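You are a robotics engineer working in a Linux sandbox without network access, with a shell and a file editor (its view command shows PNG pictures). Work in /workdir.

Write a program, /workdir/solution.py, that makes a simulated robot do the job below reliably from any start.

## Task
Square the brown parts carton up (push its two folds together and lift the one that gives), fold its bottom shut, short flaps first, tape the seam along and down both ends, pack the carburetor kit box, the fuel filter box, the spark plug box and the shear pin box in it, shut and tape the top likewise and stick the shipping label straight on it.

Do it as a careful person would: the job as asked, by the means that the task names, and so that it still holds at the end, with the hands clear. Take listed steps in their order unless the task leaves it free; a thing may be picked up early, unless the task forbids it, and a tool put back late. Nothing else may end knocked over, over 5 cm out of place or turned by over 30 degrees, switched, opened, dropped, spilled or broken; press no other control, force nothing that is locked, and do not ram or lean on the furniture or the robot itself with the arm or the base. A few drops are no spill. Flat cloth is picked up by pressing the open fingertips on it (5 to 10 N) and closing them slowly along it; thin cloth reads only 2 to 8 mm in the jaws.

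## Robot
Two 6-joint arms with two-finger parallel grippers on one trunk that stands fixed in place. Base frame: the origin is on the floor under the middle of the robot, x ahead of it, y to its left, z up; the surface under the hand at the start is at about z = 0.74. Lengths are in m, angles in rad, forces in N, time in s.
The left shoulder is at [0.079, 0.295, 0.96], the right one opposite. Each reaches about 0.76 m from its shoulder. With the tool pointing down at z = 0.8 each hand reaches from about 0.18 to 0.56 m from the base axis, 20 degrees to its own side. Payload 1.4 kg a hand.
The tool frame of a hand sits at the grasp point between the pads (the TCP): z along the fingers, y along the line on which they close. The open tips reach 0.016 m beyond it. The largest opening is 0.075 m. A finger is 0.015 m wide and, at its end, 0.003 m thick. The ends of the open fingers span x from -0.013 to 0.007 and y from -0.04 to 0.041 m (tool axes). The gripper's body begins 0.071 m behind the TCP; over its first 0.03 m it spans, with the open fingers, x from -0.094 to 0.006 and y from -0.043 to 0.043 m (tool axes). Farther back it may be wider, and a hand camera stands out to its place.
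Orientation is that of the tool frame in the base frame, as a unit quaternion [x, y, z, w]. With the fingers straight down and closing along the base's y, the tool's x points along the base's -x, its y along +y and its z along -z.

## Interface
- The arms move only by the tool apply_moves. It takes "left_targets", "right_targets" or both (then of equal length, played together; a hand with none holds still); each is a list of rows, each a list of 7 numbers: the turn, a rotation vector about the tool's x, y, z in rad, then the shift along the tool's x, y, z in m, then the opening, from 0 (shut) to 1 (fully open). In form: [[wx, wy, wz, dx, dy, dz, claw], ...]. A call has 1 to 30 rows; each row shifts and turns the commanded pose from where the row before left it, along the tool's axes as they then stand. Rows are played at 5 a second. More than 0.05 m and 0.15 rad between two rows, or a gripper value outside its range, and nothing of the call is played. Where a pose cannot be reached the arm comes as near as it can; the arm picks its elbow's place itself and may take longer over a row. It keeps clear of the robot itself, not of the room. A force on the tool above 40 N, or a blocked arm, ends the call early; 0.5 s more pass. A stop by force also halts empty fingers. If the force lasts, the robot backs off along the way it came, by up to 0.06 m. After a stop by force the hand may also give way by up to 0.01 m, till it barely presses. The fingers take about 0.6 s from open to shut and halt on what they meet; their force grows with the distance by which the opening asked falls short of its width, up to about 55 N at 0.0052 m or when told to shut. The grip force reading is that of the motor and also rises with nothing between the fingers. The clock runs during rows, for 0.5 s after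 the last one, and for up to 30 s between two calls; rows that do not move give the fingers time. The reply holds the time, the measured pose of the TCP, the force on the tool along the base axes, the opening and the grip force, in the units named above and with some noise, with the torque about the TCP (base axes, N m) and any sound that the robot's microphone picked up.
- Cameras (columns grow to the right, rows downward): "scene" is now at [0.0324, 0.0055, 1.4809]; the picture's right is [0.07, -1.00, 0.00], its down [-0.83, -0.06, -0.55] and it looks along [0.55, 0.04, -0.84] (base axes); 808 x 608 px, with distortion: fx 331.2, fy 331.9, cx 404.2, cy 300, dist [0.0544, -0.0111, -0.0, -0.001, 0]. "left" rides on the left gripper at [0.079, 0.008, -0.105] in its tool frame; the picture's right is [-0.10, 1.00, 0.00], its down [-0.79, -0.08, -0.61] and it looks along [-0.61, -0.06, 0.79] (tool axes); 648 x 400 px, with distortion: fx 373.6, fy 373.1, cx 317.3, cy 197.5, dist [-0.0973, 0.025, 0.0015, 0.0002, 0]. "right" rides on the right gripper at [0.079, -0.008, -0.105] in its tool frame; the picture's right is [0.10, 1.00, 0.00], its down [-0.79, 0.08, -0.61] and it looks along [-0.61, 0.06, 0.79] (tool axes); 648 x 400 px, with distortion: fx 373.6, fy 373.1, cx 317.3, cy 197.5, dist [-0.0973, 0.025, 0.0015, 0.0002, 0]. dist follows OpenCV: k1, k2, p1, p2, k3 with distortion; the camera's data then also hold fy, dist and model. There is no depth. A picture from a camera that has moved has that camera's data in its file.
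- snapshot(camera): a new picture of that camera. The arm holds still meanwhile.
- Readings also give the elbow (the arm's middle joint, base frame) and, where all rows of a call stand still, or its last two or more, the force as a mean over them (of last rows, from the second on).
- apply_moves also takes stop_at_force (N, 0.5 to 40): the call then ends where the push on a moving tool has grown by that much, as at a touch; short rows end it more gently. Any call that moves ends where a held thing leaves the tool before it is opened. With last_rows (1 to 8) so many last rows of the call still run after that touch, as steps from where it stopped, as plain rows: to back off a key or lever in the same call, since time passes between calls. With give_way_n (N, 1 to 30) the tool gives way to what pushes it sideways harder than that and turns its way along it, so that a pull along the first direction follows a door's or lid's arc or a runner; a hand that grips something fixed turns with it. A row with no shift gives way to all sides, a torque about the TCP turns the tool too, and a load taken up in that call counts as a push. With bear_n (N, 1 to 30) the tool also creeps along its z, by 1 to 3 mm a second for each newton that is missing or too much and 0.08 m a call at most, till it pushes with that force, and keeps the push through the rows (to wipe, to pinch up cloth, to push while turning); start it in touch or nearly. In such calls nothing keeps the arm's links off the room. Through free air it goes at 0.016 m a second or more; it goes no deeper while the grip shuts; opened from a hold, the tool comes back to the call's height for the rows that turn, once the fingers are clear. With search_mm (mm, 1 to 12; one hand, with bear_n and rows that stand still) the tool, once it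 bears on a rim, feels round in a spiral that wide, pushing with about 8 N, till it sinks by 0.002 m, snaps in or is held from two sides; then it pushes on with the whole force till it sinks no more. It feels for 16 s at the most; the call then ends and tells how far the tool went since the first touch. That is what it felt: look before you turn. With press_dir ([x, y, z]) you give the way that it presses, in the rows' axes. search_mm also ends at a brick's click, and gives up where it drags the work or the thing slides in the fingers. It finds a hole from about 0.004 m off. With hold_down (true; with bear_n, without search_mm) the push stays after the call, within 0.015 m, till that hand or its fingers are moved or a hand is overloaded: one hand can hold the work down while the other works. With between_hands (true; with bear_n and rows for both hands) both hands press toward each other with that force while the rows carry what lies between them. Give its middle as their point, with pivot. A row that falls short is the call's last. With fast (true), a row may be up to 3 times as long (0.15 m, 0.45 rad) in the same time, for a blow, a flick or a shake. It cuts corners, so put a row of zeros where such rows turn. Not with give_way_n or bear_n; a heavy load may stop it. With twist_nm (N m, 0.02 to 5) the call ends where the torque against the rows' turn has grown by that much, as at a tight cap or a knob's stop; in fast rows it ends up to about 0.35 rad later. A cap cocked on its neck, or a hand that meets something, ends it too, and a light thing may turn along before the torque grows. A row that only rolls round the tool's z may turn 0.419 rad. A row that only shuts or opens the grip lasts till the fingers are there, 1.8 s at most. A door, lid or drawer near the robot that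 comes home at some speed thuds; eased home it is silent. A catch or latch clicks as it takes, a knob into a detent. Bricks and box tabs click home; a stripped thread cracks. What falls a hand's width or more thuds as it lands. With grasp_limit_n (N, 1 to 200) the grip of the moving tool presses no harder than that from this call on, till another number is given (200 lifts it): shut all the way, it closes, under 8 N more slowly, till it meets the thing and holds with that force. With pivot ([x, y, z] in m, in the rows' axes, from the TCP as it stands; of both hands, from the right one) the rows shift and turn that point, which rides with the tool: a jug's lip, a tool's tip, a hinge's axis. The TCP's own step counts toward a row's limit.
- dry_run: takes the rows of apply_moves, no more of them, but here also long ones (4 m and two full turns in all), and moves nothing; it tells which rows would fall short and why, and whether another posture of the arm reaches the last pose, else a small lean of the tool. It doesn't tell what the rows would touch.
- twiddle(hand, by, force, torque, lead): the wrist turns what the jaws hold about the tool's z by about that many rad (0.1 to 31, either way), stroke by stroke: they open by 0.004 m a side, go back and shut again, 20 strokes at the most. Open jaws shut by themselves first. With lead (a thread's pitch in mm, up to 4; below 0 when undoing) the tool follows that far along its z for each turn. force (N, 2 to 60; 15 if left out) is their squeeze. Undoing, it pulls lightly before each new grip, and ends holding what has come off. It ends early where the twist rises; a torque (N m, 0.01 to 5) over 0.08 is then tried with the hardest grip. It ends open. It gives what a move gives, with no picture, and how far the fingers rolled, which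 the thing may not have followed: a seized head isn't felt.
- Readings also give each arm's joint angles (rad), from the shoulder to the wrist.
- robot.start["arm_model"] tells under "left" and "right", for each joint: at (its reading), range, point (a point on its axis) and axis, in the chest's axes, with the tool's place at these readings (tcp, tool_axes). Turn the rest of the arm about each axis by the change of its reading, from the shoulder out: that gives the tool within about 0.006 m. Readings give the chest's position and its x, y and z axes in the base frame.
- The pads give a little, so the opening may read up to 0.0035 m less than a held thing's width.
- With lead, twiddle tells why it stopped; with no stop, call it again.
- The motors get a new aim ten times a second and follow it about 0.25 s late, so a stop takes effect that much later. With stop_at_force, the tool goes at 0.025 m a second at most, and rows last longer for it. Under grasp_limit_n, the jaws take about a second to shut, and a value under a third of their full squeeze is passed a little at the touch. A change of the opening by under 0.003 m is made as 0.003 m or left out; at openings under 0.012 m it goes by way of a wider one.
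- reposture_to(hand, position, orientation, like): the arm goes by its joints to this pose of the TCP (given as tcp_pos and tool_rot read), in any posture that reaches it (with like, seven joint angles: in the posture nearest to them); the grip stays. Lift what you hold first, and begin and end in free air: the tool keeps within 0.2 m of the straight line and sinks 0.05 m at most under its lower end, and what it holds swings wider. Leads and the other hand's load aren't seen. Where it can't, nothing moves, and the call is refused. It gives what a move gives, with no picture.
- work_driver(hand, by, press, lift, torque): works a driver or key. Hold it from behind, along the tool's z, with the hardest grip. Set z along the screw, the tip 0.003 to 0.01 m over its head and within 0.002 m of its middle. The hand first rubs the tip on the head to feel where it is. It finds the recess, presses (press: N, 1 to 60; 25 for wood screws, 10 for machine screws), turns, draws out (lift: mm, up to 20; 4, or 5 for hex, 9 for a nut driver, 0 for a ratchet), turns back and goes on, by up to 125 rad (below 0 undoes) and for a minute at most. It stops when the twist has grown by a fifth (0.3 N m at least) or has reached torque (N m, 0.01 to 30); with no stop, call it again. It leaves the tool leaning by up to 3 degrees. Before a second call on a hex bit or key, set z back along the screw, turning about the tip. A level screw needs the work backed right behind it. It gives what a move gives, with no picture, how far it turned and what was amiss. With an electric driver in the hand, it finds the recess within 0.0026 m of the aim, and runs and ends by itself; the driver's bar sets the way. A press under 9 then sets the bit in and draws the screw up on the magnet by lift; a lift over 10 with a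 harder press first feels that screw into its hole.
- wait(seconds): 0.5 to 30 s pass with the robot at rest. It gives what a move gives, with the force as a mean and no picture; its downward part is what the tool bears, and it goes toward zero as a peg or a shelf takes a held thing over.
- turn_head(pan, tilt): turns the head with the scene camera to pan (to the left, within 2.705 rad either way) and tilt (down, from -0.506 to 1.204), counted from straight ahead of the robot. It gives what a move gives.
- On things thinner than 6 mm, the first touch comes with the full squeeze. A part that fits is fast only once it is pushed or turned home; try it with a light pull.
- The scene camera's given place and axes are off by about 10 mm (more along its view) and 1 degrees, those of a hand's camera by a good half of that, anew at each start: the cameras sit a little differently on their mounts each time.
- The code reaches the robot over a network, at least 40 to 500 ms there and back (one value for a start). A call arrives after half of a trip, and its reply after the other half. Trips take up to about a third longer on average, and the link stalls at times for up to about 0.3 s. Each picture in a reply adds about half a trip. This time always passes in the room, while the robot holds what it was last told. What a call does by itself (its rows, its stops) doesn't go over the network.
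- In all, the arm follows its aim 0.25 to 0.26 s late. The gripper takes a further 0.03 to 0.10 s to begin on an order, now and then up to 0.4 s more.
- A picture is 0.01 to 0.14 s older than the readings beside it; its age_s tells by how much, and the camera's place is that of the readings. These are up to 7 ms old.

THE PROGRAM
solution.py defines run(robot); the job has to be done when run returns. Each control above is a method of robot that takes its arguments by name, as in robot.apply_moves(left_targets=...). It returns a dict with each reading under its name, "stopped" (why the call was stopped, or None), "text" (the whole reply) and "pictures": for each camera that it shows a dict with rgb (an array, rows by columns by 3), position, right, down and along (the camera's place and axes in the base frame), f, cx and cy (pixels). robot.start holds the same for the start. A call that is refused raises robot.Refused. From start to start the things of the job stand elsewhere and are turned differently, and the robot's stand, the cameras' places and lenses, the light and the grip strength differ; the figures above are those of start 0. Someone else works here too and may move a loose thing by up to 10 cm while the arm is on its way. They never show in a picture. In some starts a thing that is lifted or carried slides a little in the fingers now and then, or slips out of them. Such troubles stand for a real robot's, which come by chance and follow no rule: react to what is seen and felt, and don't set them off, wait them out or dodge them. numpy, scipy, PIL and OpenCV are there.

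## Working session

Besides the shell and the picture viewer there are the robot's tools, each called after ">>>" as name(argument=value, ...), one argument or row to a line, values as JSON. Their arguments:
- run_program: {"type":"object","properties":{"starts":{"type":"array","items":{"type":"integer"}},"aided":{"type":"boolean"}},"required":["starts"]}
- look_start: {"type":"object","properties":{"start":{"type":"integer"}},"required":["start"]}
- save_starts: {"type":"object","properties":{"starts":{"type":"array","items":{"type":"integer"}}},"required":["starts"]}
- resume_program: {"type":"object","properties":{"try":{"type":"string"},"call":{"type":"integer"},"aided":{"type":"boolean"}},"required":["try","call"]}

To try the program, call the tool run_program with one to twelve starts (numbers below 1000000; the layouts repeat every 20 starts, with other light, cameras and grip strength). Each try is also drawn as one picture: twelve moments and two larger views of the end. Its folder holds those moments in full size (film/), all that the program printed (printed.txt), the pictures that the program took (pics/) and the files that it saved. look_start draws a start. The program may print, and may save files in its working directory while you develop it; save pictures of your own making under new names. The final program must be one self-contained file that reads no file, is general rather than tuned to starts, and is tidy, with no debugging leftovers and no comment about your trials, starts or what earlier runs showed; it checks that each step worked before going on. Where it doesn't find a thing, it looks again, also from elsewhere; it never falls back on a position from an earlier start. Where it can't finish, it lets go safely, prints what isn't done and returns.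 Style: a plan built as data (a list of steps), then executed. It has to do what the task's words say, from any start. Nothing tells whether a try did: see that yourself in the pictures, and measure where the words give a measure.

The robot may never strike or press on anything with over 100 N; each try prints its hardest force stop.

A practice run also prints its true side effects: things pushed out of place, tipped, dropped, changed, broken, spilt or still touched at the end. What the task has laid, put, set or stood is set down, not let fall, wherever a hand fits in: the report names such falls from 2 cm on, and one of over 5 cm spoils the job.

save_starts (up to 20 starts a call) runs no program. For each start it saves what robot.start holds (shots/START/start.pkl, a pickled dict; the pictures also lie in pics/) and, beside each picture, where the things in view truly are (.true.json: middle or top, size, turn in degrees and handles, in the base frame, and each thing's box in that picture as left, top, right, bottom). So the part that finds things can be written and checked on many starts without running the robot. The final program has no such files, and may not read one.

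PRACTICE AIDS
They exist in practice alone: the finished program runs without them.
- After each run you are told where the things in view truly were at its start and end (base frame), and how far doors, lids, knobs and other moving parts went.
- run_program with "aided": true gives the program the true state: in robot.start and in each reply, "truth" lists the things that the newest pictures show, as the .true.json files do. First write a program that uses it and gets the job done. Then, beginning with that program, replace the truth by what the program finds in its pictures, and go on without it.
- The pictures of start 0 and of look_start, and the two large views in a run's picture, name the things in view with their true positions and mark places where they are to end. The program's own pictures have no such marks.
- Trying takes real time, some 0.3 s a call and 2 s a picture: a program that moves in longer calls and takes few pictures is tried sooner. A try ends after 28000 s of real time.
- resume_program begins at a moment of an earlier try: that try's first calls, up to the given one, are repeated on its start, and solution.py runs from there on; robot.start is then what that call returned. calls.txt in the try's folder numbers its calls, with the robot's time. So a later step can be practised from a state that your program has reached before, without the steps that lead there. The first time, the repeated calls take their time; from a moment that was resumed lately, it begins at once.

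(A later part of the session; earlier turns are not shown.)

```bash
cd /workdir; cat src/62_square.py src/64_flaps.py
```

```text
# ---------------------------------------------------------------------------------------------
# Squaring the carton
# ---------------------------------------------------------------------------------------------

NAIL = vec(0, WIDEST / 2, .016)      # the inner face of one open fingertip
PINNING = 16


def pin_and_nail(flat):
    return (Goal(flat.point(.015, -.03, .012), tool(flat.bearing - 88, 33, -85), 0),
            Goal(flat.point(-.155, -.075, 0), tool(flat.bearing + 15, 28, -76), 1, at=NAIL))


def raising_ease(job, flat):
    """How easy it is to raise and take the flap of the flat carton, if it lies like this."""
    (left, right), (pin, nail), blocks = job.body.arms, pin_and_nail(flat), job.blocks(job.flat)
    hold = flap_hold(flat.point(-.053, .03, .009), spin(Z, flat.bearing), 44, grip=.85)
    return min(left.comfort(replace(pin, push=-PINNING * Z), blocks),
               *(right.comfort(goal, blocks) for goal in (nail, replace(nail, push=-5 * Z), nail.shifted(Z * .05),
                                                          hold, hold.shifted(-hold.turn[:, 2] * .055))))


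def drag_flat(job, spot):
    """Press a fingertip of each hand on the flat carton and slide it to a spot."""
    body, flat, blocks = job.body, job.flat, job.blocks(job.flat)
    count = 2 + int(flat.way_to(spot) / .03)
    poses = [flat.toward(spot, share) for share in np.linspace(0, 1, count)]

    def track(arm, ahead, aside, bearing, tilt, roll):
        points = np.array([pose.point(ahead, arm.side * aside, .011) for pose in poses])
        pull = 2.8 * unit(points[-1] - points[0] + 1e-6)
        return [Goal(point, tool(-arm.side * bearing, tilt, -arm.side * roll), 0, pull - 8 * Z) for point in points]

    def easiest(arm, ahead):
        """A fingertip only grips while it leans by no more than 30 degrees."""
        tracks = [track(arm, ahead, aside, *turn) for aside in (.085, .12, .06) for turn in (
            (0, 10, 0), (20, 20, 0), (20, 30, 0), (50, 30, 0), (50, 30, 85), (80, 30, 85))]
        return max(((min(arm.comfort(goal, blocks) for goal in (goals[0], goals[-1])), goals) for goals in tracks),
                   key=lambda pair: min(.3, pair[0]))

    both = max(([easiest(arm, ahead) for arm in body.arms] for ahead in (0, .04, -.04, .09, -.085)),
               key=lambda pairs: min(.3, pairs[0][0], pairs[1][0]))
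    tracks = {arm: goals for arm, (_, goals) in zip(body.arms, both)}
    note('drag', spot.place, float(spot.bearing), both[0][0], both[1][0])  #DEV
    for arm, goals in tracks.items():
        job.travel(arm, goals[0].shifted(Z * .04, push=NOTHING))
    job.confirm(flat)
    body.move({arm: [replace(goals[0], push=push) for push in (NOTHING, -8 * Z)] for arm, goals in tracks.items()}, step=.01)
    lag = dict.fromkeys(tracks, NOTHING)
    for k in [*range(1, count), -1]:
        body.move({arm: [goals[k].shifted(lag[arm])] for arm, goals in tracks.items()}, step=.01)
        misses = {arm: goals[k].place - arm.point() for arm, goals in tracks.items()}
        if any(size(miss) > .03 or miss[2] > .011 for miss in misses.values()):
            break
        lag = {arm: (lag[arm] + .6 * at_height(miss, 0)).clip(-.02, .02) for arm, miss in misses.items()}
    body.move({arm: [arm.here(), arm.here().shifted(Z * .05)] for arm in tracks}, step=.015)
    flat.place, flat.bearing = spot.place, spot.bearing
    job.park()


def place_flat(job):
    """Slide the flat carton to where both hands can work on it."""
    flat, blocks = job.flat, job.blocks(job.flat)

    def room(spot):
        return min(spot.block().floor_gap(block) for block in blocks if block.half[2])

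    def merit(spot):
        if room(spot) < .005:
            return room(spot) - 1
        squeeze = min(room(flat), room(spot), .015) - min(room(flat.toward(spot, share)) for share in (.25, .5, .75))
        return min(raising_ease(job, spot), 10 * room(spot) + .1, .35) - .6 * flat.way_to(spot) - 30 * max(0, squeeze)

    for _ in range(4):
        job.find(flat)
        note('ease', raising_ease(job, flat))  #DEV
        if raising_ease(job, flat) > .13:
            return
        drag_flat(job, max((FlatCarton(vec(x, y, TABLE), bearing) for x in np.arange(.38, .49, .015)
                            for y in np.arange(-.14, .09, .02) for bearing in range(-18, 19, 6)), key=merit))
    raise Trouble('the flat carton cannot be brought within reach')


def meet_edge(body, flat, nail):
    """Bring the fingertip against the flap. It would stick on the table, so it skims just above."""
    right, ahead, floor = body.right, level(flat.bearing), body.right.point(NAIL)[2] - TABLE
    body.creep(right, *[replace(nail, place=flat.point(back, -.075, floor + .004))
                        for back in (-.155, -.15, -.143, -.136, -.129, -.122)])
    body.go(right, replace(nail, place=at_height(right.point(NAIL), TABLE + floor + .002), push=5 * ahead - Z), step=.006)
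    miss = right.point(NAIL) - flat.point(-.128, -.075, floor)
    note('edge', floor, miss @ ahead, miss[2])  #DEV
    if abs(miss @ ahead) > .018 or miss[2] > .009:
        raise Trouble('the fingertip does not meet the edge of the flap')


def raise_flap(job):
    """The left hand pins the flat carton, and a right fingertip bends its upper bottom flap up."""
    body, flat = job.body, job.flat
    left, right = body.arms
    place_flat(job)
    ahead, (pin, nail) = level(flat.bearing), pin_and_nail(flat)
    job.travel(left, pin.shifted(Z * .04))
    job.travel(right, nail.shifted(Z * .04))
    job.confirm(flat)
    body.move({left: [pin, replace(pin, push=-PINNING * Z)], right: [nail, replace(nail, push=-5 * Z)]}, step=.01)
    pin = replace(pin, place=left.point())
    body.go(left, replace(pin, push=-PINNING * Z - 2 * ahead))
    meet_edge(body, flat, nail)
    crease, force, last = right.point(NAIL) + ahead * Carton.FLAP, 7, None

    def ray(angle):
        return Z * sin(angle) - ahead * cos(angle)

    for _ in range(14):
        reached = atan((right.point(NAIL) - crease)[2], (crease - right.point(NAIL)) @ ahead)
        note('flap', reached, size(right.point(NAIL) - crease), force)  #DEV
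        if last is not None and last < 25 and reached > last + 35:
            raise Trouble('the fingertip has slipped off the flap')
        if reached > 70:
            break
        if last is not None and reached - last < 5:
            force = min(force + 1, 14)
        last, target = reached, min(reached + 12, 74)
        push = force * ray((reached + target) / 2 + 90) - 4 * ray((reached + target) / 2)
        body.move({left: [replace(pin, push=at_height(-.7 * push, -PINNING))],
                   right: [replace(nail, place=crease + Carton.FLAP * ray(target), push=push)]}, step=.01)
    body.move({left: [replace(pin, push=-10 * Z), pin.shifted(Z * .02)],
               right: [replace(nail, place=flat.point(back, -.075, up)) for back, up in ((-.11, .06), (-.15, .05))]},
              step=.015)
    body.go(left, pin.shifted(vec(0, .15, .13)))
    body.go(right, replace(nail, place=flat.point(-.16, -.10, .13)))
    job.park()
    body.look()


def flap_hold(corner, wall, angle, **more):
    """The right hand on the raised flap, given the left end of its crease and its wall's axes."""
    inward = wall @ vec(cos(angle), 0, -sin(angle))
    return Goal(corner - wall[:, 1] * .095 - inward * .043, frame(inward, -wall[:, 1]), **more)


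def pinch_flap(job):
    body, flat = job.body, job.flat
    right = body.right
    hold = flap_hold(flat.point(-.053, .03, .009), spin(Z, flat.bearing), 44, grip=.85)
    job.travel(right, hold.shifted(-hold.turn[:, 2] * .055))
    body.look(right)  #DEV
    body.go(right, hold, step=.01)
    body.set_grip(right, 0, grasp_limit_n=200)
    body.look(right)  #DEV
    if not .0012 < right.opening < .009:
        raise Trouble('the flap is not between the fingers')
    right.put_back = partial(lay_flat, body, hold)


def lay_flat(body, hold):
    right = body.right
    if right.opening > .001:
        body.go(right, hold.shifted(Z * .08, grip=0), replace(hold, grip=0), step=.015)
    body.release(right, hold.grip)
    body.go(right, right.here().shifted(-right.turn()[:, 2] * .055), step=.015)


def unfolding(share):
    """The held wall's corner and axes, and the axes of the wall beside it, part way through."""
    def part(first, last):
        return first + (last - first) * share

    beside = spin(Z, part(5, 50)) @ spin(Y, part(8, 34)) @ spin(X, -part(12, 16))
    corner = vec(part(.33, .45), part(-.06, -.01), part(.96, 1.09) + .4 * share * (1 - share))
    return corner, beside @ spin(X, 176 * share), beside


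def unfold(job):
    """Lift the carton by the flap and roll it against the left hand, so that its folds close in."""
    body = job.body
    left, right = body.arms

    def hands(share, lead):
        corner, wall, beside = unfolding(share)
        post = Goal(corner + beside @ vec(.035, .105, .005 - lead), tool(-62 - 6 * share, 46 + 20 * share, -45), 0)
        return post, flap_hold(corner, wall, 36, grip=0)

    post, hold = hands(0, -.05)
    body.go(right, right.here().shifted(Z * .08), hold)
    body.travel(left, post.shifted(vec(0, .08, .03)), job.blocks())
    body.go(left, post)
    for shares in ((0, .1, .2, .3), (.4, .5, .6), (.7, .8, .9, 1)):
        posts, holds = zip(*[hands(share, .015 * share) for share in shares])
        body.move({left: posts, right: holds}, step=.02)
        body.look()  #DEV
    post, hold = hands(1, .04)
    body.go(left, post, step=.01)
    body.wait(4)
    body.look()  #DEV
    corner, _, beside = unfolding(1)
    body.go(left, *[replace(post, place=corner + beside @ spin(X, angle) @ vec(.035, .105, .005)) for angle in (20, 40)],
            Goal(vec(.38, .2, 1.15), tool(-50, 70, -45)), step=.02)
    job.park(left)
    body.look()  #DEV


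def stand_up(job):
    """Stand the squared carton bottom up, bend the held flap straight again and let go."""
    body = job.body
    right = body.right
    carton = Carton(*job.poses['working'], np.zeros(4))
    wall = np.c_[-Z, carton.along, -carton.across]
    corner = carton.point(Carton.LENGTH / 2, -Carton.WIDTH / 2, -Carton.BOARD)
    start, lying, _ = unfolding(1)
    body.go(right, *[flap_hold(start + (corner + Z * .035 - start) * share, blend(lying, wall, share), 36)
                     for share in (.25, .5, .75, 1)])
    body.look()  #DEV
    body.go(right, flap_hold(corner - Z * .005, wall, 35), step=.01)
    right.put_back = None
    corner = corner - Z * .005 + right.point() - flap_hold(corner - Z * .005, wall, 35).place
    body.go(right, *[flap_hold(corner, wall, angle, push=-5 * Z) for angle in (35, 25, 15, 5)], step=.01)
    body.look()  #DEV
    here = right.here()
    body.go(right, here)
    body.set_grip(right, .8)
    body.go(right, here.shifted(Z * .03), here.shifted(vec(-.01, -.03, .06)), step=.015)
    job.carton = carton
    job.park()
    job.see_carton()


# ---------------------------------------------------------------------------------------------
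# Folding the flaps
# ---------------------------------------------------------------------------------------------

@dataclass
class Fold:
    """A fingertip that turns a flap about its crease."""
    arm: Arm
    crease: np.ndarray
    inward: np.ndarray
    turns: dict             # the hand's bearing, tilt and roll at some angles of the flap
    grip: float
    radius: float = .055
    force: float = 4
    outward: float = 0
    at: np.ndarray = field(default_factory=TIP.copy)

    def ray(self, angle):
        return Z * cos(angle) + self.inward * sin(angle)

    def felt(self):
        """The fingertip's angle about the crease, and its distance from it."""
        offset = self.arm.point(self.at) - self.crease
        return nearest(atan(offset @ self.inward, offset[2]), 60), math.hypot(offset @ self.inward, offset[2])

    def goal(self, angle, push=NOTHING):
        return Goal(self.crease + self.radius * self.ray(angle), tool_along(angle, self.turns), self.grip, push, self.at)

    def beside(self, inward, up, angle):
        return Goal(self.crease + self.inward * inward + Z * up, tool_along(angle, self.turns), self.grip, at=self.at)


def turn_flaps(body, folds, goal, steady=None, wiggle=NOTHING, enough=180, lead=14, most=10, tries=16):
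    """Turn flaps in step, each with no more force than it needs, and tell if they got to their goals.

    With one flap alone, the other hand stays at the goal `steady` and takes up the level force.
    Beyond the angle `enough`, a flap that meets something counts as there.
    """
    goal, before, trim = np.full(len(folds), goal, float), None, NOTHING
    for _ in range(tries):
        angles, radii = np.array([fold.felt() for fold in folds]).T
        note('felt', angles, radii, [(fold.force, round(fold.outward * 10)) for fold in folds], trim)  #DEV
        stuck = np.zeros(len(folds), bool) if before is None else (
            (angles - before[0] < .3 * (before[1] - before[0])) & (before[1] - before[0] > 5))
        goal = np.where(stuck & (angles > enough), angles, goal)
        if (angles > goal - 3).all():
            return True
        stuck &= angles < enough
        targets = np.minimum(np.minimum(angles, angles.min() + lead) + lead, goal + 2)
        sways = (1, -.7, 0) if stuck.any() and angles.max() > 50 else (0,)
        goals = {}
        for k, fold in enumerate(folds):
            fold.force = min(most, fold.force + stuck[k])
            fold.outward = float(np.clip(fold.outward + 100 * (fold.radius - radii[k]), -2.5, 2.5))
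            between = (angles[k] + targets[k]) / 2
            push = fold.force * fold.ray(between + 90) + fold.outward * fold.ray(between)
            goals[fold.arm] = [fold.goal(targets[k], push + wiggle * sway * fold.arm.side) for sway in sways]
        if steady:
            other = body.other(fold.arm)
            trim = (trim + 120 * at_height(steady.place - other.point(steady.at), 0)).clip(-4, 4)
            goals[other] = [replace(steady, push=steady.push + trim - at_height(push, 0))]
        before = angles, targets
        body.move(goals, step=.012)
    return False


def short_folds(body, carton):
    bearing = carton.bearing
    return (Fold(body.left, carton.point(-.109, 0, -.008), carton.along,
                 {-45: (bearing, 42, 0), 0: (bearing, 24, 0), 25: (bearing, 25, 0), 60: (bearing, 35, 0),
                  100: (bearing, 42, 0), 145: (bearing, 30, 0)}, 1),
            Fold(body.right, carton.point(.109, 0, -.008), -carton.along,
                 {-45: (bearing + 110, 52, 30), 0: (bearing + 122, 52, 30), 45: (bearing + 122, 48, 35),
                  90: (bearing + 142, 41, 24), 145: (bearing + 130, 28, 6)}, 0))


def fold_short_flaps(job, bends):
    """Bend the near and the far flap well past shut, so that they spring back to about level."""
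    body, carton = job.body, keep_in_place(job) if job.carton.quarters else job.see_carton()
    if carton.flaps[2:].max() > 35:
        return
    folds = short_folds(body, carton)
    edges = [(fold, Carton.FLAP * sin(angle), Carton.FLAP * cos(angle) - .02, angle)
             for fold, angle in zip(folds, np.minimum(carton.flaps, 0))]
    for fold, inward, _, _ in edges:
        job.travel(fold.arm, fold.beside(inward - .04, .11, -45))
    body.move({fold.arm: [fold.beside(inward - .035, up, angle)] for fold, inward, up, angle in edges})
    body.look()  #DEV
    body.move({fold.arm: [replace(fold.beside(inward - .005, up, angle), push=2 * fold.inward)]
               for fold, inward, up, angle in edges}, step=.012)
    turn_flaps(body, folds, 45)
    body.look()  #DEV
    for fold in folds:
        fold.force = 5
    turn_flaps(body, folds, bends, wiggle=carton.across * 3, enough=min(bends) - 12)
    body.wait(5)
    body.look()  #DEV
    body.move({fold.arm: [fold.beside(.045, .01, 90), fold.beside(.035, .05, 60), fold.beside(.015, .11, 60)]
               for fold in folds}, step=.02)
    job.park()
    job.see_carton([90, 90, *carton.flaps[2:]])


def long_folds(body, carton):
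    return (Fold(body.left, carton.point(-.035, .079, -.004), -carton.across,
                 {0: (-94, 52, -7), 90: (-94, 44, -42)}, 0, .056, 6, 1),
            Fold(body.right, carton.point(-.035, -.079, -.004), carton.across,
                 {angle: (carton.bearing + 110, tilt, 110) for angle, tilt in ((0, 55), (45, 46), (90, 25))}, 0, .055, 5))


def steadying(carton, left):
    """The left hand's way in to where it steadies the carton while the right long flap is folded.

    It backs up the empty carton from the side. On the packed one it holds down the near flap, which
    the boxes keep from being bent far enough to lie level by itself.
    """
    if carton.quarters:
        hold = Goal(carton.point(-.078, .028, -.006), tool(carton.bearing, 20), .2)
        return [hold.shifted(Z * .12), hold.shifted(Z * .02), replace(hold, push=-7 * Z)]
    return [left.beside(-.035, .12, 0), left.beside(-.025, .032, 0), left.beside(0, .032, 0)]


def fold_long_flaps(job):
    """Press the long flaps shut, one after the other, until they are creased."""
    body, carton = job.body, job.see_carton()
    left, right = long_folds(body, carton)
    over, near, steady = steadying(carton, left)
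    splay = min(carton.flaps[3], 0)
    job.travel(left.arm, over)
    job.travel(right.arm, right.beside(.07 * sin(splay) - .035, .12, 0))
    body.move({left.arm: [near], right.arm: [right.beside(.05 * sin(splay) - .03, .047, 0)]})
    body.move({left.arm: [steady], right.arm: [right.goal(splay)]}, step=.012)
    if not turn_flaps(body, [right], 35, steady, most=9, tries=9):
        raise Trouble('the long flap catches on the short ones')
    turn_flaps(body, [right], 87, steady)
    body.look()  #DEV
    body.move({left.arm: [near], right.arm: [right.goal(90, -8 * Z)]}, step=.012)
    pin = replace(right.goal(90, -8 * Z), place=right.arm.point())
    if carton.quarters:
        body.go(left.arm, over, left.beside(-.035, .12, 0), left.beside(-.03, .05, 0))
    body.go(left.arm, left.goal(-12), left.goal(0), step=.012)
    turn_flaps(body, [left], 87, pin)
    body.move({left.arm: [left.goal(90, -8 * Z)], right.arm: [pin]}, step=.012)
    body.wait(10)
    body.look()  #DEV
    body.move({fold.arm: [fold.goal(60), fold.goal(30), fold.beside(.01, .11, 30)] for fold in (left, right)}, step=.02)
    job.park()
    if job.see_carton([90, 90, 53, 53]).flaps[2:].min() < 30:
        raise Trouble('a long flap is not creased')
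```

```bash
cd /workdir; cat src/10_geometry.py src/20_arm.py src/40_body.py
```

```text
"""Square a flat carton, shut and tape its bottom, pack four boxes, shut and tape its top, label it.

The job is the list PLAN at the end of this file. Lengths are in m, forces in N and angles in
degrees, except for joint angles, which are in rad. All places are in the robot's base frame.
"""
import math
import re
from collections import Counter
from dataclasses import astuple, dataclass, field, replace
from functools import partial

import cv2
import numpy as np
from scipy.linalg import block_diag
from scipy.ndimage import binary_closing, binary_dilation, binary_erosion, binary_fill_holes
from scipy.optimize import minimize
from scipy.spatial.transform import Rotation


class Trouble(Exception):
    """A step did not go as it should."""


# ---------------------------------------------------------------------------------------------
# Geometry
# ---------------------------------------------------------------------------------------------

X, Y, Z = np.eye(3)
NOTHING = np.zeros(3)
TABLE = .74


def vec(*values):
    return np.array(values, float)


def size(v):
    return float(np.linalg.norm(v))


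def unit(v):
    return v / size(v)


def sin(angle):
    return math.sin(math.radians(angle))


def cos(angle):
    return math.cos(math.radians(angle))


def atan(y, x):
    return math.degrees(math.atan2(y, x))


def heading(v):
    return atan(v[1], v[0])


def level(angle):
    """The level direction with this heading."""
    return vec(cos(angle), sin(angle), 0)


def nearest(angle, target, period=360):
    """The angle that is equivalent to this one and nearest to the target."""
    return (angle - target + period / 2) % period - period / 2 + target


def at_height(point, z):
    return vec(point[0], point[1], z)


def from_rotvec(w):
    return cv2.Rodrigues(np.asarray(w, float))[0]


def to_rotvec(matrix):
    return Rotation.from_matrix(matrix).as_rotvec()


def spin(axis, angle):
    return from_rotvec(axis * math.radians(angle))


def blend(first, second, share):
    """The orientation part way from the first to the second."""
    return first @ from_rotvec(to_rotvec(first.T @ second) * share)


def frame(z, x):
    """Axes with this z, and with x as near to the given one as it can be."""
    z = unit(z)
    x = unit(x - z * (x @ z))
    return np.c_[x, np.cross(z, x), z]


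def tool(bearing, tilt, roll=0):
    """A hand that leans from straight down toward a bearing; at roll 0 its camera is behind."""
    return spin(Z, bearing) @ spin(Y, -tilt) @ frame(-Z, -X) @ spin(Z, roll)


def tool_along(value, table):
    """The hand for a value between those of a table {value: (bearing, tilt, roll)}."""
    return tool(*[np.interp(value, list(table), column) for column in zip(*table.values())])


@dataclass
class Block:
    """A cuboid."""
    middle: np.ndarray
    axes: np.ndarray
    half: np.ndarray

    def corners(self):
        signs = np.array([(i, j, k) for i in (-1, 1) for j in (-1, 1) for k in (-1, 1)])
        return self.middle + (signs * self.half) @ self.axes.T

    def grown(self, margin):
        return replace(self, half=self.half + margin)

    def gap(self, balls):
        """The least distance to balls, which are rows of x, y, z and radius."""
        beyond = np.abs((balls[:, :3] - self.middle) @ self.axes) - self.half
        outside = np.linalg.norm(np.maximum(beyond, 0), axis=1)
        return float((outside + np.minimum(beyond.max(1), 0) - balls[:, 3]).min())

    def floor_gap(self, other):
        """The distance between the outlines of two upright blocks, as seen from above."""
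        a, b = self.corners(), other.corners()
        sides = np.c_[self.axes[:, :2], other.axes[:, :2]]
        a, b = a @ sides, b @ sides
        return float(np.maximum(a.min(0) - b.max(0), b.min(0) - a.max(0)).max())


def upright(place, bearing, length, width, height, foot=TABLE):
    return Block(at_height(place, foot + height / 2), spin(Z, bearing), vec(length, width, height) / 2)


def ball_row(start, end, radius, count):
    return np.c_[np.linspace(start, end, count), np.full(count, radius)]


def ball_gap(a, b):
    return float((np.linalg.norm(a[:, None, :3] - b[None, :, :3], axis=2) - a[:, None, 3] - b[:, 3]).min())


# ---------------------------------------------------------------------------------------------
# The arms
# ---------------------------------------------------------------------------------------------

LOW = vec(-2.583, -1.536, .3, -1.536, .035, -2.059)
HIGH = vec(3.019, 2.059, 3.054, 1.536, 3.107, 2.059)
STIFFNESS = vec(80, 80, 80, 10, 10, 10)      # N m / rad, of the motors
FLEX = vec(.001, .0012, .0003, .013, .009, .013)   # rad / N m, behind the motors
MOST_YIELD = .094       # a hand that stays much farther behind its command counts as blocked
FLANGE = np.array([[0., 0, 1], [0, 1, 0], [-1, 0, 0]])
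WIDEST = .075
TIP = vec(0, 0, .016)
FINGER_BALLS = 14
BASE_PLATE = Block(vec(0, 0, .835), np.eye(3), vec(.16, .44, .015))


def chain(side, q):
    """The TCP, the tool's axes, and a point on and the axis of each joint (side 1 is left)."""
    axes = (-side * Z, Y, Y, Y, side * Z, -side * X)
    zeros = (0, 0, math.pi / 2, 0, math.pi / 2, 0)
    links = ((.02, 0, 0), (0, 0, .264), (.245, 0, .06), (.074, 0, 0), (0, 0, 0), (.1663, 0, -.044))
    point, turn, points, hinges = vec(.06, side * .3, .96), np.eye(3), [], []
    for angle, axis, zero, link in zip(q, axes, zeros, links):
        points.append(point)
        hinges.append(turn @ axis)
        turn = turn @ from_rotvec(axis * (angle - zero))
        point = point + turn @ link
    return point, turn @ FLANGE, np.array(points), np.array(hinges)


def solve_joints(side, point, turn):
    """The joints for a pose, regardless of their ranges. Beyond its reach the arm is stretched."""
    wrist = point - turn @ vec(.044, 0, .1663) - vec(.06, side * .3, .96)
    swing = math.atan2(wrist[1], wrist[0])
    hand = from_rotvec(-swing * Z) @ turn @ FLANGE.T
    sway, pitch = math.asin(np.clip(hand[1, 0], -1, 1)), math.atan2(-hand[2, 0], hand[0, 0])
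    rest = from_rotvec(-sway * Z) @ from_rotvec(-pitch * Y) @ hand
    out = math.hypot(wrist[0], wrist[1]) - .02 - .074 * math.cos(pitch)
    up = wrist[2] + .074 * math.sin(pitch)
    upper, fore = .264, math.hypot(.245, .06)
    span = (out ** 2 + up ** 2 - upper ** 2 - fore ** 2) / (2 * upper * fore)
    bend = math.acos(np.clip(span, -1, 1))
    shoulder = math.atan2(out, up) - math.atan2(fore * math.sin(bend), upper + fore * math.cos(bend))
    elbow = bend + math.atan2(.06, .245)
    nod = nearest(pitch - shoulder - elbow + math.pi / 2, 0, 2 * math.pi)
    return vec(-side * swing, shoulder, elbow - max(0, span - 1), nod, math.pi / 2 + side * sway,
               -side * math.atan2(rest[2, 1], rest[1, 1]))


def leeway(q):
    """How far the joints are from the ends of their ranges."""
    return float(min((q - LOW).min(), (HIGH - q).min()))


def weight_torque(side, q):
    """What the arm's own weight exerts on each joint."""
    point, turn, joints, hinges = chain(side, q)
    masses = ((1., (joints[1] + joints[2]) / 2), (.9, (joints[2] + joints[3]) / 2),
              (.4, (joints[3] + joints[4]) / 2), (.35, joints[4]), (.55, point - turn @ vec(.04, 0, .09)))
    torque = np.zeros(6)
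    for n, (mass, middle) in enumerate(masses, 2):
        torque[:n] += (np.cross(middle - joints[:n], -9.81 * mass * Z) * hinges[:n]).sum(1)
    return torque


def hand_balls(opening):
    """Balls that fill a hand, in the tool frame; those of the fingers come first."""
    finger = ((0, .003, .009, .007), (-.008, .005, -.006, .011), (-.004, .007, -.026, .011),
              (-.026, .008, -.026, .014), (-.008, .011, -.05, .015), (-.04, .011, -.048, .016),
              (-.076, .012, -.055, .017))
    balls = [(x, s * (opening / 2 + y), z, r) for x, y, z, r in finger for s in (-1, 1)]
    balls += [(x, y, -.086, .024) for x in (-.072, -.016) for y in (-.022, .022)]
    balls += [(-.044, 0, -.115, .032), (-.044, 0, -.155, .032), (.02, 0, -.108, .011),
              (.055, 0, -.12, .011), (.088, 0, -.12, .019)]
    return np.array(balls)


def arm_balls(side, q, opening, load=None):
    """Balls that fill an arm and its load. The last seven are the upper arm."""
    point, turn, joints, hinges = chain(side, q)
    hand = np.r_[hand_balls(opening), load.balls] if load else hand_balls(opening)
    motor = side * hinges[4]
    crook = joints[2] - np.cross(hinges[2], unit(joints[3] - joints[2])) * .055
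    return np.r_[np.c_[point + hand[:, :3] @ turn.T, hand[:, 3]],
                 ball_row(joints[4], joints[4] + motor * .055, .032, 3),
                 ball_row(joints[3], joints[4] + motor * .04, .032, 3),
                 ball_row(joints[3], crook, .036, 8), ball_row(joints[2], joints[1], .042, 7)]


def body_gap(balls):
    """How much nearer an arm may come to the robot's base plate, the arms' feet and the head's mast."""
    lower = balls[:-7]
    feet = np.c_[lower[:, 0] - .06, np.abs(lower[:, 1]) - .3, np.maximum(lower[:, 2] - .96, 0)]
    return min(BASE_PLATE.gap(lower) - .011, (np.linalg.norm(feet, axis=1) - lower[:, 3]).min() - .068,
               (np.hypot(balls[:, 0] + .04, balls[:, 1]) - balls[:, 3]).min() - .036)


@dataclass
class Load:
    """What a hand holds, in the tool frame: balls that fill it, its weight and where that acts."""
    balls: np.ndarray
    weight: float = 0.
    balance: np.ndarray = field(default_factory=TIP.copy)


@dataclass
class Goal:
    """The tool's point `at` is to rest at `place` and exert `push` there, bearing its load or not."""
    place: np.ndarray
    turn: np.ndarray
    grip: float = None
    push: np.ndarray = field(default_factory=NOTHING.copy)
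    at: np.ndarray = field(default_factory=TIP.copy)
    bearing_load: bool = True

    def joints(self, side):
        return solve_joints(side, self.place - self.turn @ self.at, self.turn)

    def shifted(self, step, **changes):
        return replace(self, place=self.place + step, **changes)


class Arm:
    """One arm: its readings, its commanded pose, and how both differ from where it truly is."""

    def __init__(self, name, side):
        self.name, self.side = name, side
        self.offset, self.flex = np.zeros(6), FLEX.copy()
        self.reading = self.opening = self.aim = None
        self.grip = 1.
        self.aim_known = True
        self.load = None
        self.put_back = None   # a function that sets down what the hand holds

    def read(self, reply):
        self.reading = np.delete(reply[self.name + '_joint angles'], 2)
        self.opening = reply[self.name + '_opening']

    def relax(self, reply):
        """Take the measured pose as the commanded one, as the robot does at a stop."""
        self.aim = (np.array(reply[self.name + '_tcp_pos']),
                    Rotation.from_quat(reply[self.name + '_tool_rot']).as_matrix())

    def aim_joints(self):
        return solve_joints(self.side, *self.aim)

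    def torque(self):
        return STIFFNESS * (self.aim_joints() - self.reading)

    def joints(self):
        return self.reading + self.offset + self.flex * (weight_torque(self.side, self.reading) - self.torque())

    def turn(self):
        return chain(self.side, self.joints())[1]

    def point(self, at=TIP):
        point, turn = chain(self.side, self.joints())[:2]
        return point + turn @ at

    def here(self, at=TIP, **changes):
        return Goal(self.point(at), self.turn(), at=at, **changes)

    def balls(self, q=None):
        return arm_balls(self.side, self.joints() if q is None else q, self.opening, self.load)

    def comfort(self, goal, blocks=()):
        """The least of the joints' leeway at a goal and ten times the arm's clearance there."""
        q, opening = goal.joints(self.side), WIDEST * (self.grip if goal.grip is None else goal.grip)
        balls, asked = arm_balls(self.side, q, opening), self.asked(q, goal)
        above = (balls[FINGER_BALLS:, 2] - balls[FINGER_BALLS:, 3]).min() - TABLE
        beside = body_gap(arm_balls(self.side, asked, opening)) + .012
        return min(leeway(q), leeway(asked) + .1, 10 * min(above, beside, *(block.gap(balls) for block in blocks)))

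    def ease(self, goal, wanted=.2):
        """The goal, with the hand leaned outward as far as it takes to give the joints some leeway."""
        if leeway(goal.joints(self.side)) >= wanted:
            return goal
        outward = tool(heading(goal.place - vec(.06, self.side * .3, 0)), 70)[:, 2]
        axis = unit(np.cross(goal.turn[:, 2], outward))
        leaned = [replace(goal, turn=spin(axis, angle) @ goal.turn) for angle in range(0, 42, 2)]
        return max(leaned, key=lambda each: min(wanted, leeway(each.joints(self.side))))

    def asked(self, q, goal=None):
        """The joints to ask for, so that the soft arm rests at q with its load and exerts a goal's force."""
        point, turn, joints, hinges = chain(self.side, q)
        torque = np.cross(hinges, goal.place - joints) @ goal.push if goal else np.zeros(6)
        if self.load and (not goal or goal.bearing_load):
            torque += np.cross(hinges, point + turn @ self.load.balance - joints) @ Z * self.load.weight
        if torque.any():
            torque = torque / max(1, size(chain(self.side, q + torque / STIFFNESS)[0] - point) / MOST_YIELD)
        return q - self.offset - self.flex * (weight_torque(self.side, q) - torque) + torque / STIFFNESS

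    def command(self, goal):
        """The joints to ask for a goal, within what the robot allows."""
        q = self.ease(goal, .04).joints(self.side)
        if leeway(q) < -.15:
            raise Trouble(f'the {self.name} hand cannot reach there')
        q = self.asked(q, goal)
        if goal.push.any() and size(goal.place - self.point(goal.at)) < .025:
            lead = size(chain(self.side, q)[0] - chain(self.side, self.reading)[0])
            q = self.reading + (q - self.reading) / max(1, lead / (MOST_YIELD + .004))
        return np.clip(q, LOW + .005, HIGH - .005)


# ---------------------------------------------------------------------------------------------
# Moving and looking
# ---------------------------------------------------------------------------------------------

class Body:
    """The robot, commanded in true places."""

    def __init__(self, robot):
        self.robot = robot
        self.left, self.right = self.arms = Arm('left', 1), Arm('right', -1)
        self.errors = {side: Calibration.USUAL[part] for side, part in Calibration.PART.items()}
        self.heard = ''
        for arm in self.arms:
            arm.read(robot.start)
            arm.relax(robot.start)

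    def call(self, name, **arguments):
        try:
            reply = getattr(self.robot, name)(**arguments)
        except self.robot.Refused as refusal:
            raise Trouble(f'the robot refused a move ({refusal})') from refusal
        if 'left_tcp_pos' in reply:
            for arm in self.arms:
                arm.read(reply)
        self.heard += ''.join(line for line in reply['text'].splitlines() if 'heard' in line)
        return reply

    def other(self, arm):
        return self.right if arm is self.left else self.left

    def wait(self, seconds):
        self.call('wait', seconds=seconds)

    def calibrate(self, errors):
        self.errors = errors
        for arm in self.arms:
            arm.offset, arm.flex = errors[arm.side][6:12], errors[arm.side][12:18]

    def look(self, arm=None):
        """A picture from the head, or from a hand."""
        camera = arm.name if arm else 'scene'
        view = View(self.call('snapshot', camera=camera)['pictures'][camera], arm)
        view.place, view.axes = view.pose(self.errors[view.side])
        view.robot = np.concatenate([each.balls()[:FINGER_BALLS if each is arm else None] for each in self.arms])
        return view

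    def play(self, tracks, **options):
        """Send {arm: [(TCP, axes, grip), ...]} as rows."""
        count = max(map(len, tracks.values()))
        tracks = {arm: [(*arm.aim, arm.grip), *track, *track[-1:] * (count - len(track))] for arm, track in tracks.items()}
        for start in range(0, count, 30):
            parts = {arm: track[start:start + 31] for arm, track in tracks.items()}
            reply = self.call('apply_moves', **options, **{arm.name + '_targets': as_rows(part) for arm, part in parts.items()})
            shortfalls = re.findall(r'(left|right) hand out of reach.*row (\d+).*short by ([\d.]+) m', reply['text'])
            for arm, part in parts.items():
                row = min((int(row) for _, row, _ in shortfalls), default=len(part) - 1)
                (old_point, old_turn, _), (point, turn, arm.grip) = part[row - 1:row + 1]
                short = sum(float(short) for name, _, short in shortfalls if name == arm.name)
                share = max(0, 1 - short / max(1e-6, size(point - old_point)))
                arm.aim = old_point + (point - old_point) * share, blend(old_turn, turn, share)
                if reply['stopped']:
                    arm.relax(reply)
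                if reply['stopped'] or shortfalls:
                    arm.aim_known = False
            if reply['stopped']:
                raise Trouble(f'a move ended early ({reply["stopped"]})')
            if shortfalls and any(size(track[-1][0] - arm.aim[0]) > .015 for arm, track in tracks.items()):
                raise Trouble(f'the {shortfalls[0][0]} hand falls short of its goal')
            if shortfalls:
                break

    def reset_aim(self, arm):
        """In free air, give a hand its commanded pose anew, as it is only roughly known after a stop."""
        if not arm.aim_known:
            self.call('reposture_to', hand=arm.name, position=arm.aim[0].tolist(),
                      orientation=Rotation.from_matrix(arm.aim[1]).as_quat().tolist(),
                      like=np.insert(arm.aim_joints(), 2, 0).tolist())
            arm.aim_known = True

    def move(self, goals, step=.03, swing=.12, **options):
        """Take the hands along straight lines through {arm: [goal, ...]}, in step with each other."""
        tracks = {arm: [(*arm.aim, arm.grip)] for arm in goals}
        for k in range(max(map(len, goals.values()))):
            ends, rows = {}, 1
            for arm, track in tracks.items():
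                goal = goals[arm][min(k, len(goals[arm]) - 1)]
                point, turn = chain(arm.side, arm.command(goal))[:2]
                ends[arm] = point, turn, track[-1][2] if goal.grip is None else goal.grip
                rows = max(rows, math.ceil(size(point - track[-1][0]) / step),
                           math.ceil(size(to_rotvec(track[-1][1].T @ turn)) / swing))
            for arm, (point, turn, grip) in ends.items():
                old_point, old_turn, _ = tracks[arm][-1]
                tracks[arm] += [(old_point + (point - old_point) * share, blend(old_turn, turn, share), grip)
                                for share in np.arange(1, rows + 1) / rows]
        self.play({arm: track[1:] for arm, track in tracks.items()}, **options)

    def go(self, arm, *goals, **options):
        self.move({arm: list(goals)}, **options)

    def set_grip(self, arm, grip, **options):
        self.play({arm: [(*arm.aim, grip)] * 3}, **options)

    def release(self, arm, grip):
        arm.load = arm.put_back = None
        self.set_grip(arm, grip)

    def travel(self, arm, goal, blocks=(), step=.04):
        """Take a hand through free air to a goal, by its joints and clear of everything."""
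        end = arm.command(arm.ease(goal))
        grip = arm.grip if goal.grip is None else goal.grip
        route = find_route(arm, arm.aim_joints(), end, self.other(arm).balls(), blocks)
        track = []
        for a, b in zip(route, route[1:]):
            for rows in range(1, 200):
                poses = [chain(arm.side, q)[:2] for q in np.linspace(a, b, rows + 1)]
                if all(size(p[0] - q[0]) < step and np.trace(p[1].T @ q[1]) > 1 + 2 * math.cos(3.5 * step)
                       for p, q in zip(poses, poses[1:])):
                    break
            track += [(*pose, grip) for pose in poses[1:]]
        self.play({arm: track})

    def creep(self, arm, *goals):
        """Go from goal to goal and make up for the joints' friction; returns what that adds."""
        trim = NOTHING
        for goal in goals:
            self.go(arm, goal.shifted(trim), step=.01)
            miss = goal.place - arm.point(goal.at)
            trim = (trim + .5 * miss).clip(-.012, .012)
            note('miss', miss)  #DEV
        return trim


def as_rows(track):
    return [[*map(float, to_rotvec(old_turn.T @ turn)), *map(float, (point - old_point) @ old_turn), float(grip)]
            for (old_point, old_turn, _), (point, turn, grip) in zip(track, track[1:])]


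def clearance(balls, other, blocks):
    """How far an arm is from the table, the robot, the other arm and the blocks."""
    return min((balls[:, 2] - balls[:, 3]).min() - TABLE, body_gap(balls) + .015, ball_gap(balls, other) - .015,
               *(block.gap(balls) for block in blocks), 1)


def find_route(arm, start, end, other, blocks):
    """Joints to ask for, from start to end, so that the arm keeps clear, or as clear as at the two ends."""
    def room(q):
        return clearance(arm.balls(2 * q - arm.asked(q)), other, blocks)

    ends = [(q, room(q)) for q in (start, end)]

    def shortfall(route):
        worst = 0
        for a, b in zip(route, route[1:]):
            for q in np.linspace(a, b, 3 + int(np.abs(b - a).max() / .08))[1:]:
                needed = min(.03, *(gap + .08 * max(0, np.abs(q - near).max() - .1) - .003 for near, gap in ends))
                worst = max(worst, needed - room(q))
                if worst > best[0]:
                    return worst
        return worst

    def lifted(q, rise):
        point, turn = chain(arm.side, q)[:2]
        return np.clip(solve_joints(arm.side, point + Z * rise, turn), LOW + .03, HIGH - .03)

    routes = [[start, end]]
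    for rise in (.05, .1, .16, .23):
        routes += [[start, lifted((start + end) / 2, rise), end], [start, lifted(start, rise), end],
                   [start, lifted(end, rise), end], [start, lifted(start, rise), lifted(end, rise), end]]
    chance = np.random.default_rng(0)
    for _ in range(60):
        via = np.clip(lifted((start + end) / 2, .12) + chance.normal(0, .35, 6), LOW + .1, HIGH - .1)
        routes.append([start, lifted(start, .07), via, lifted(end, .07), end])
    best = (.02, None)
    for route in routes:
        best = min(best, (shortfall(route), route), key=lambda pair: pair[0])
        if best[0] <= 0:
            break
    if best[1] is None:
        raise Trouble(f'the {arm.name} hand finds no free way')
    return best[1]
```

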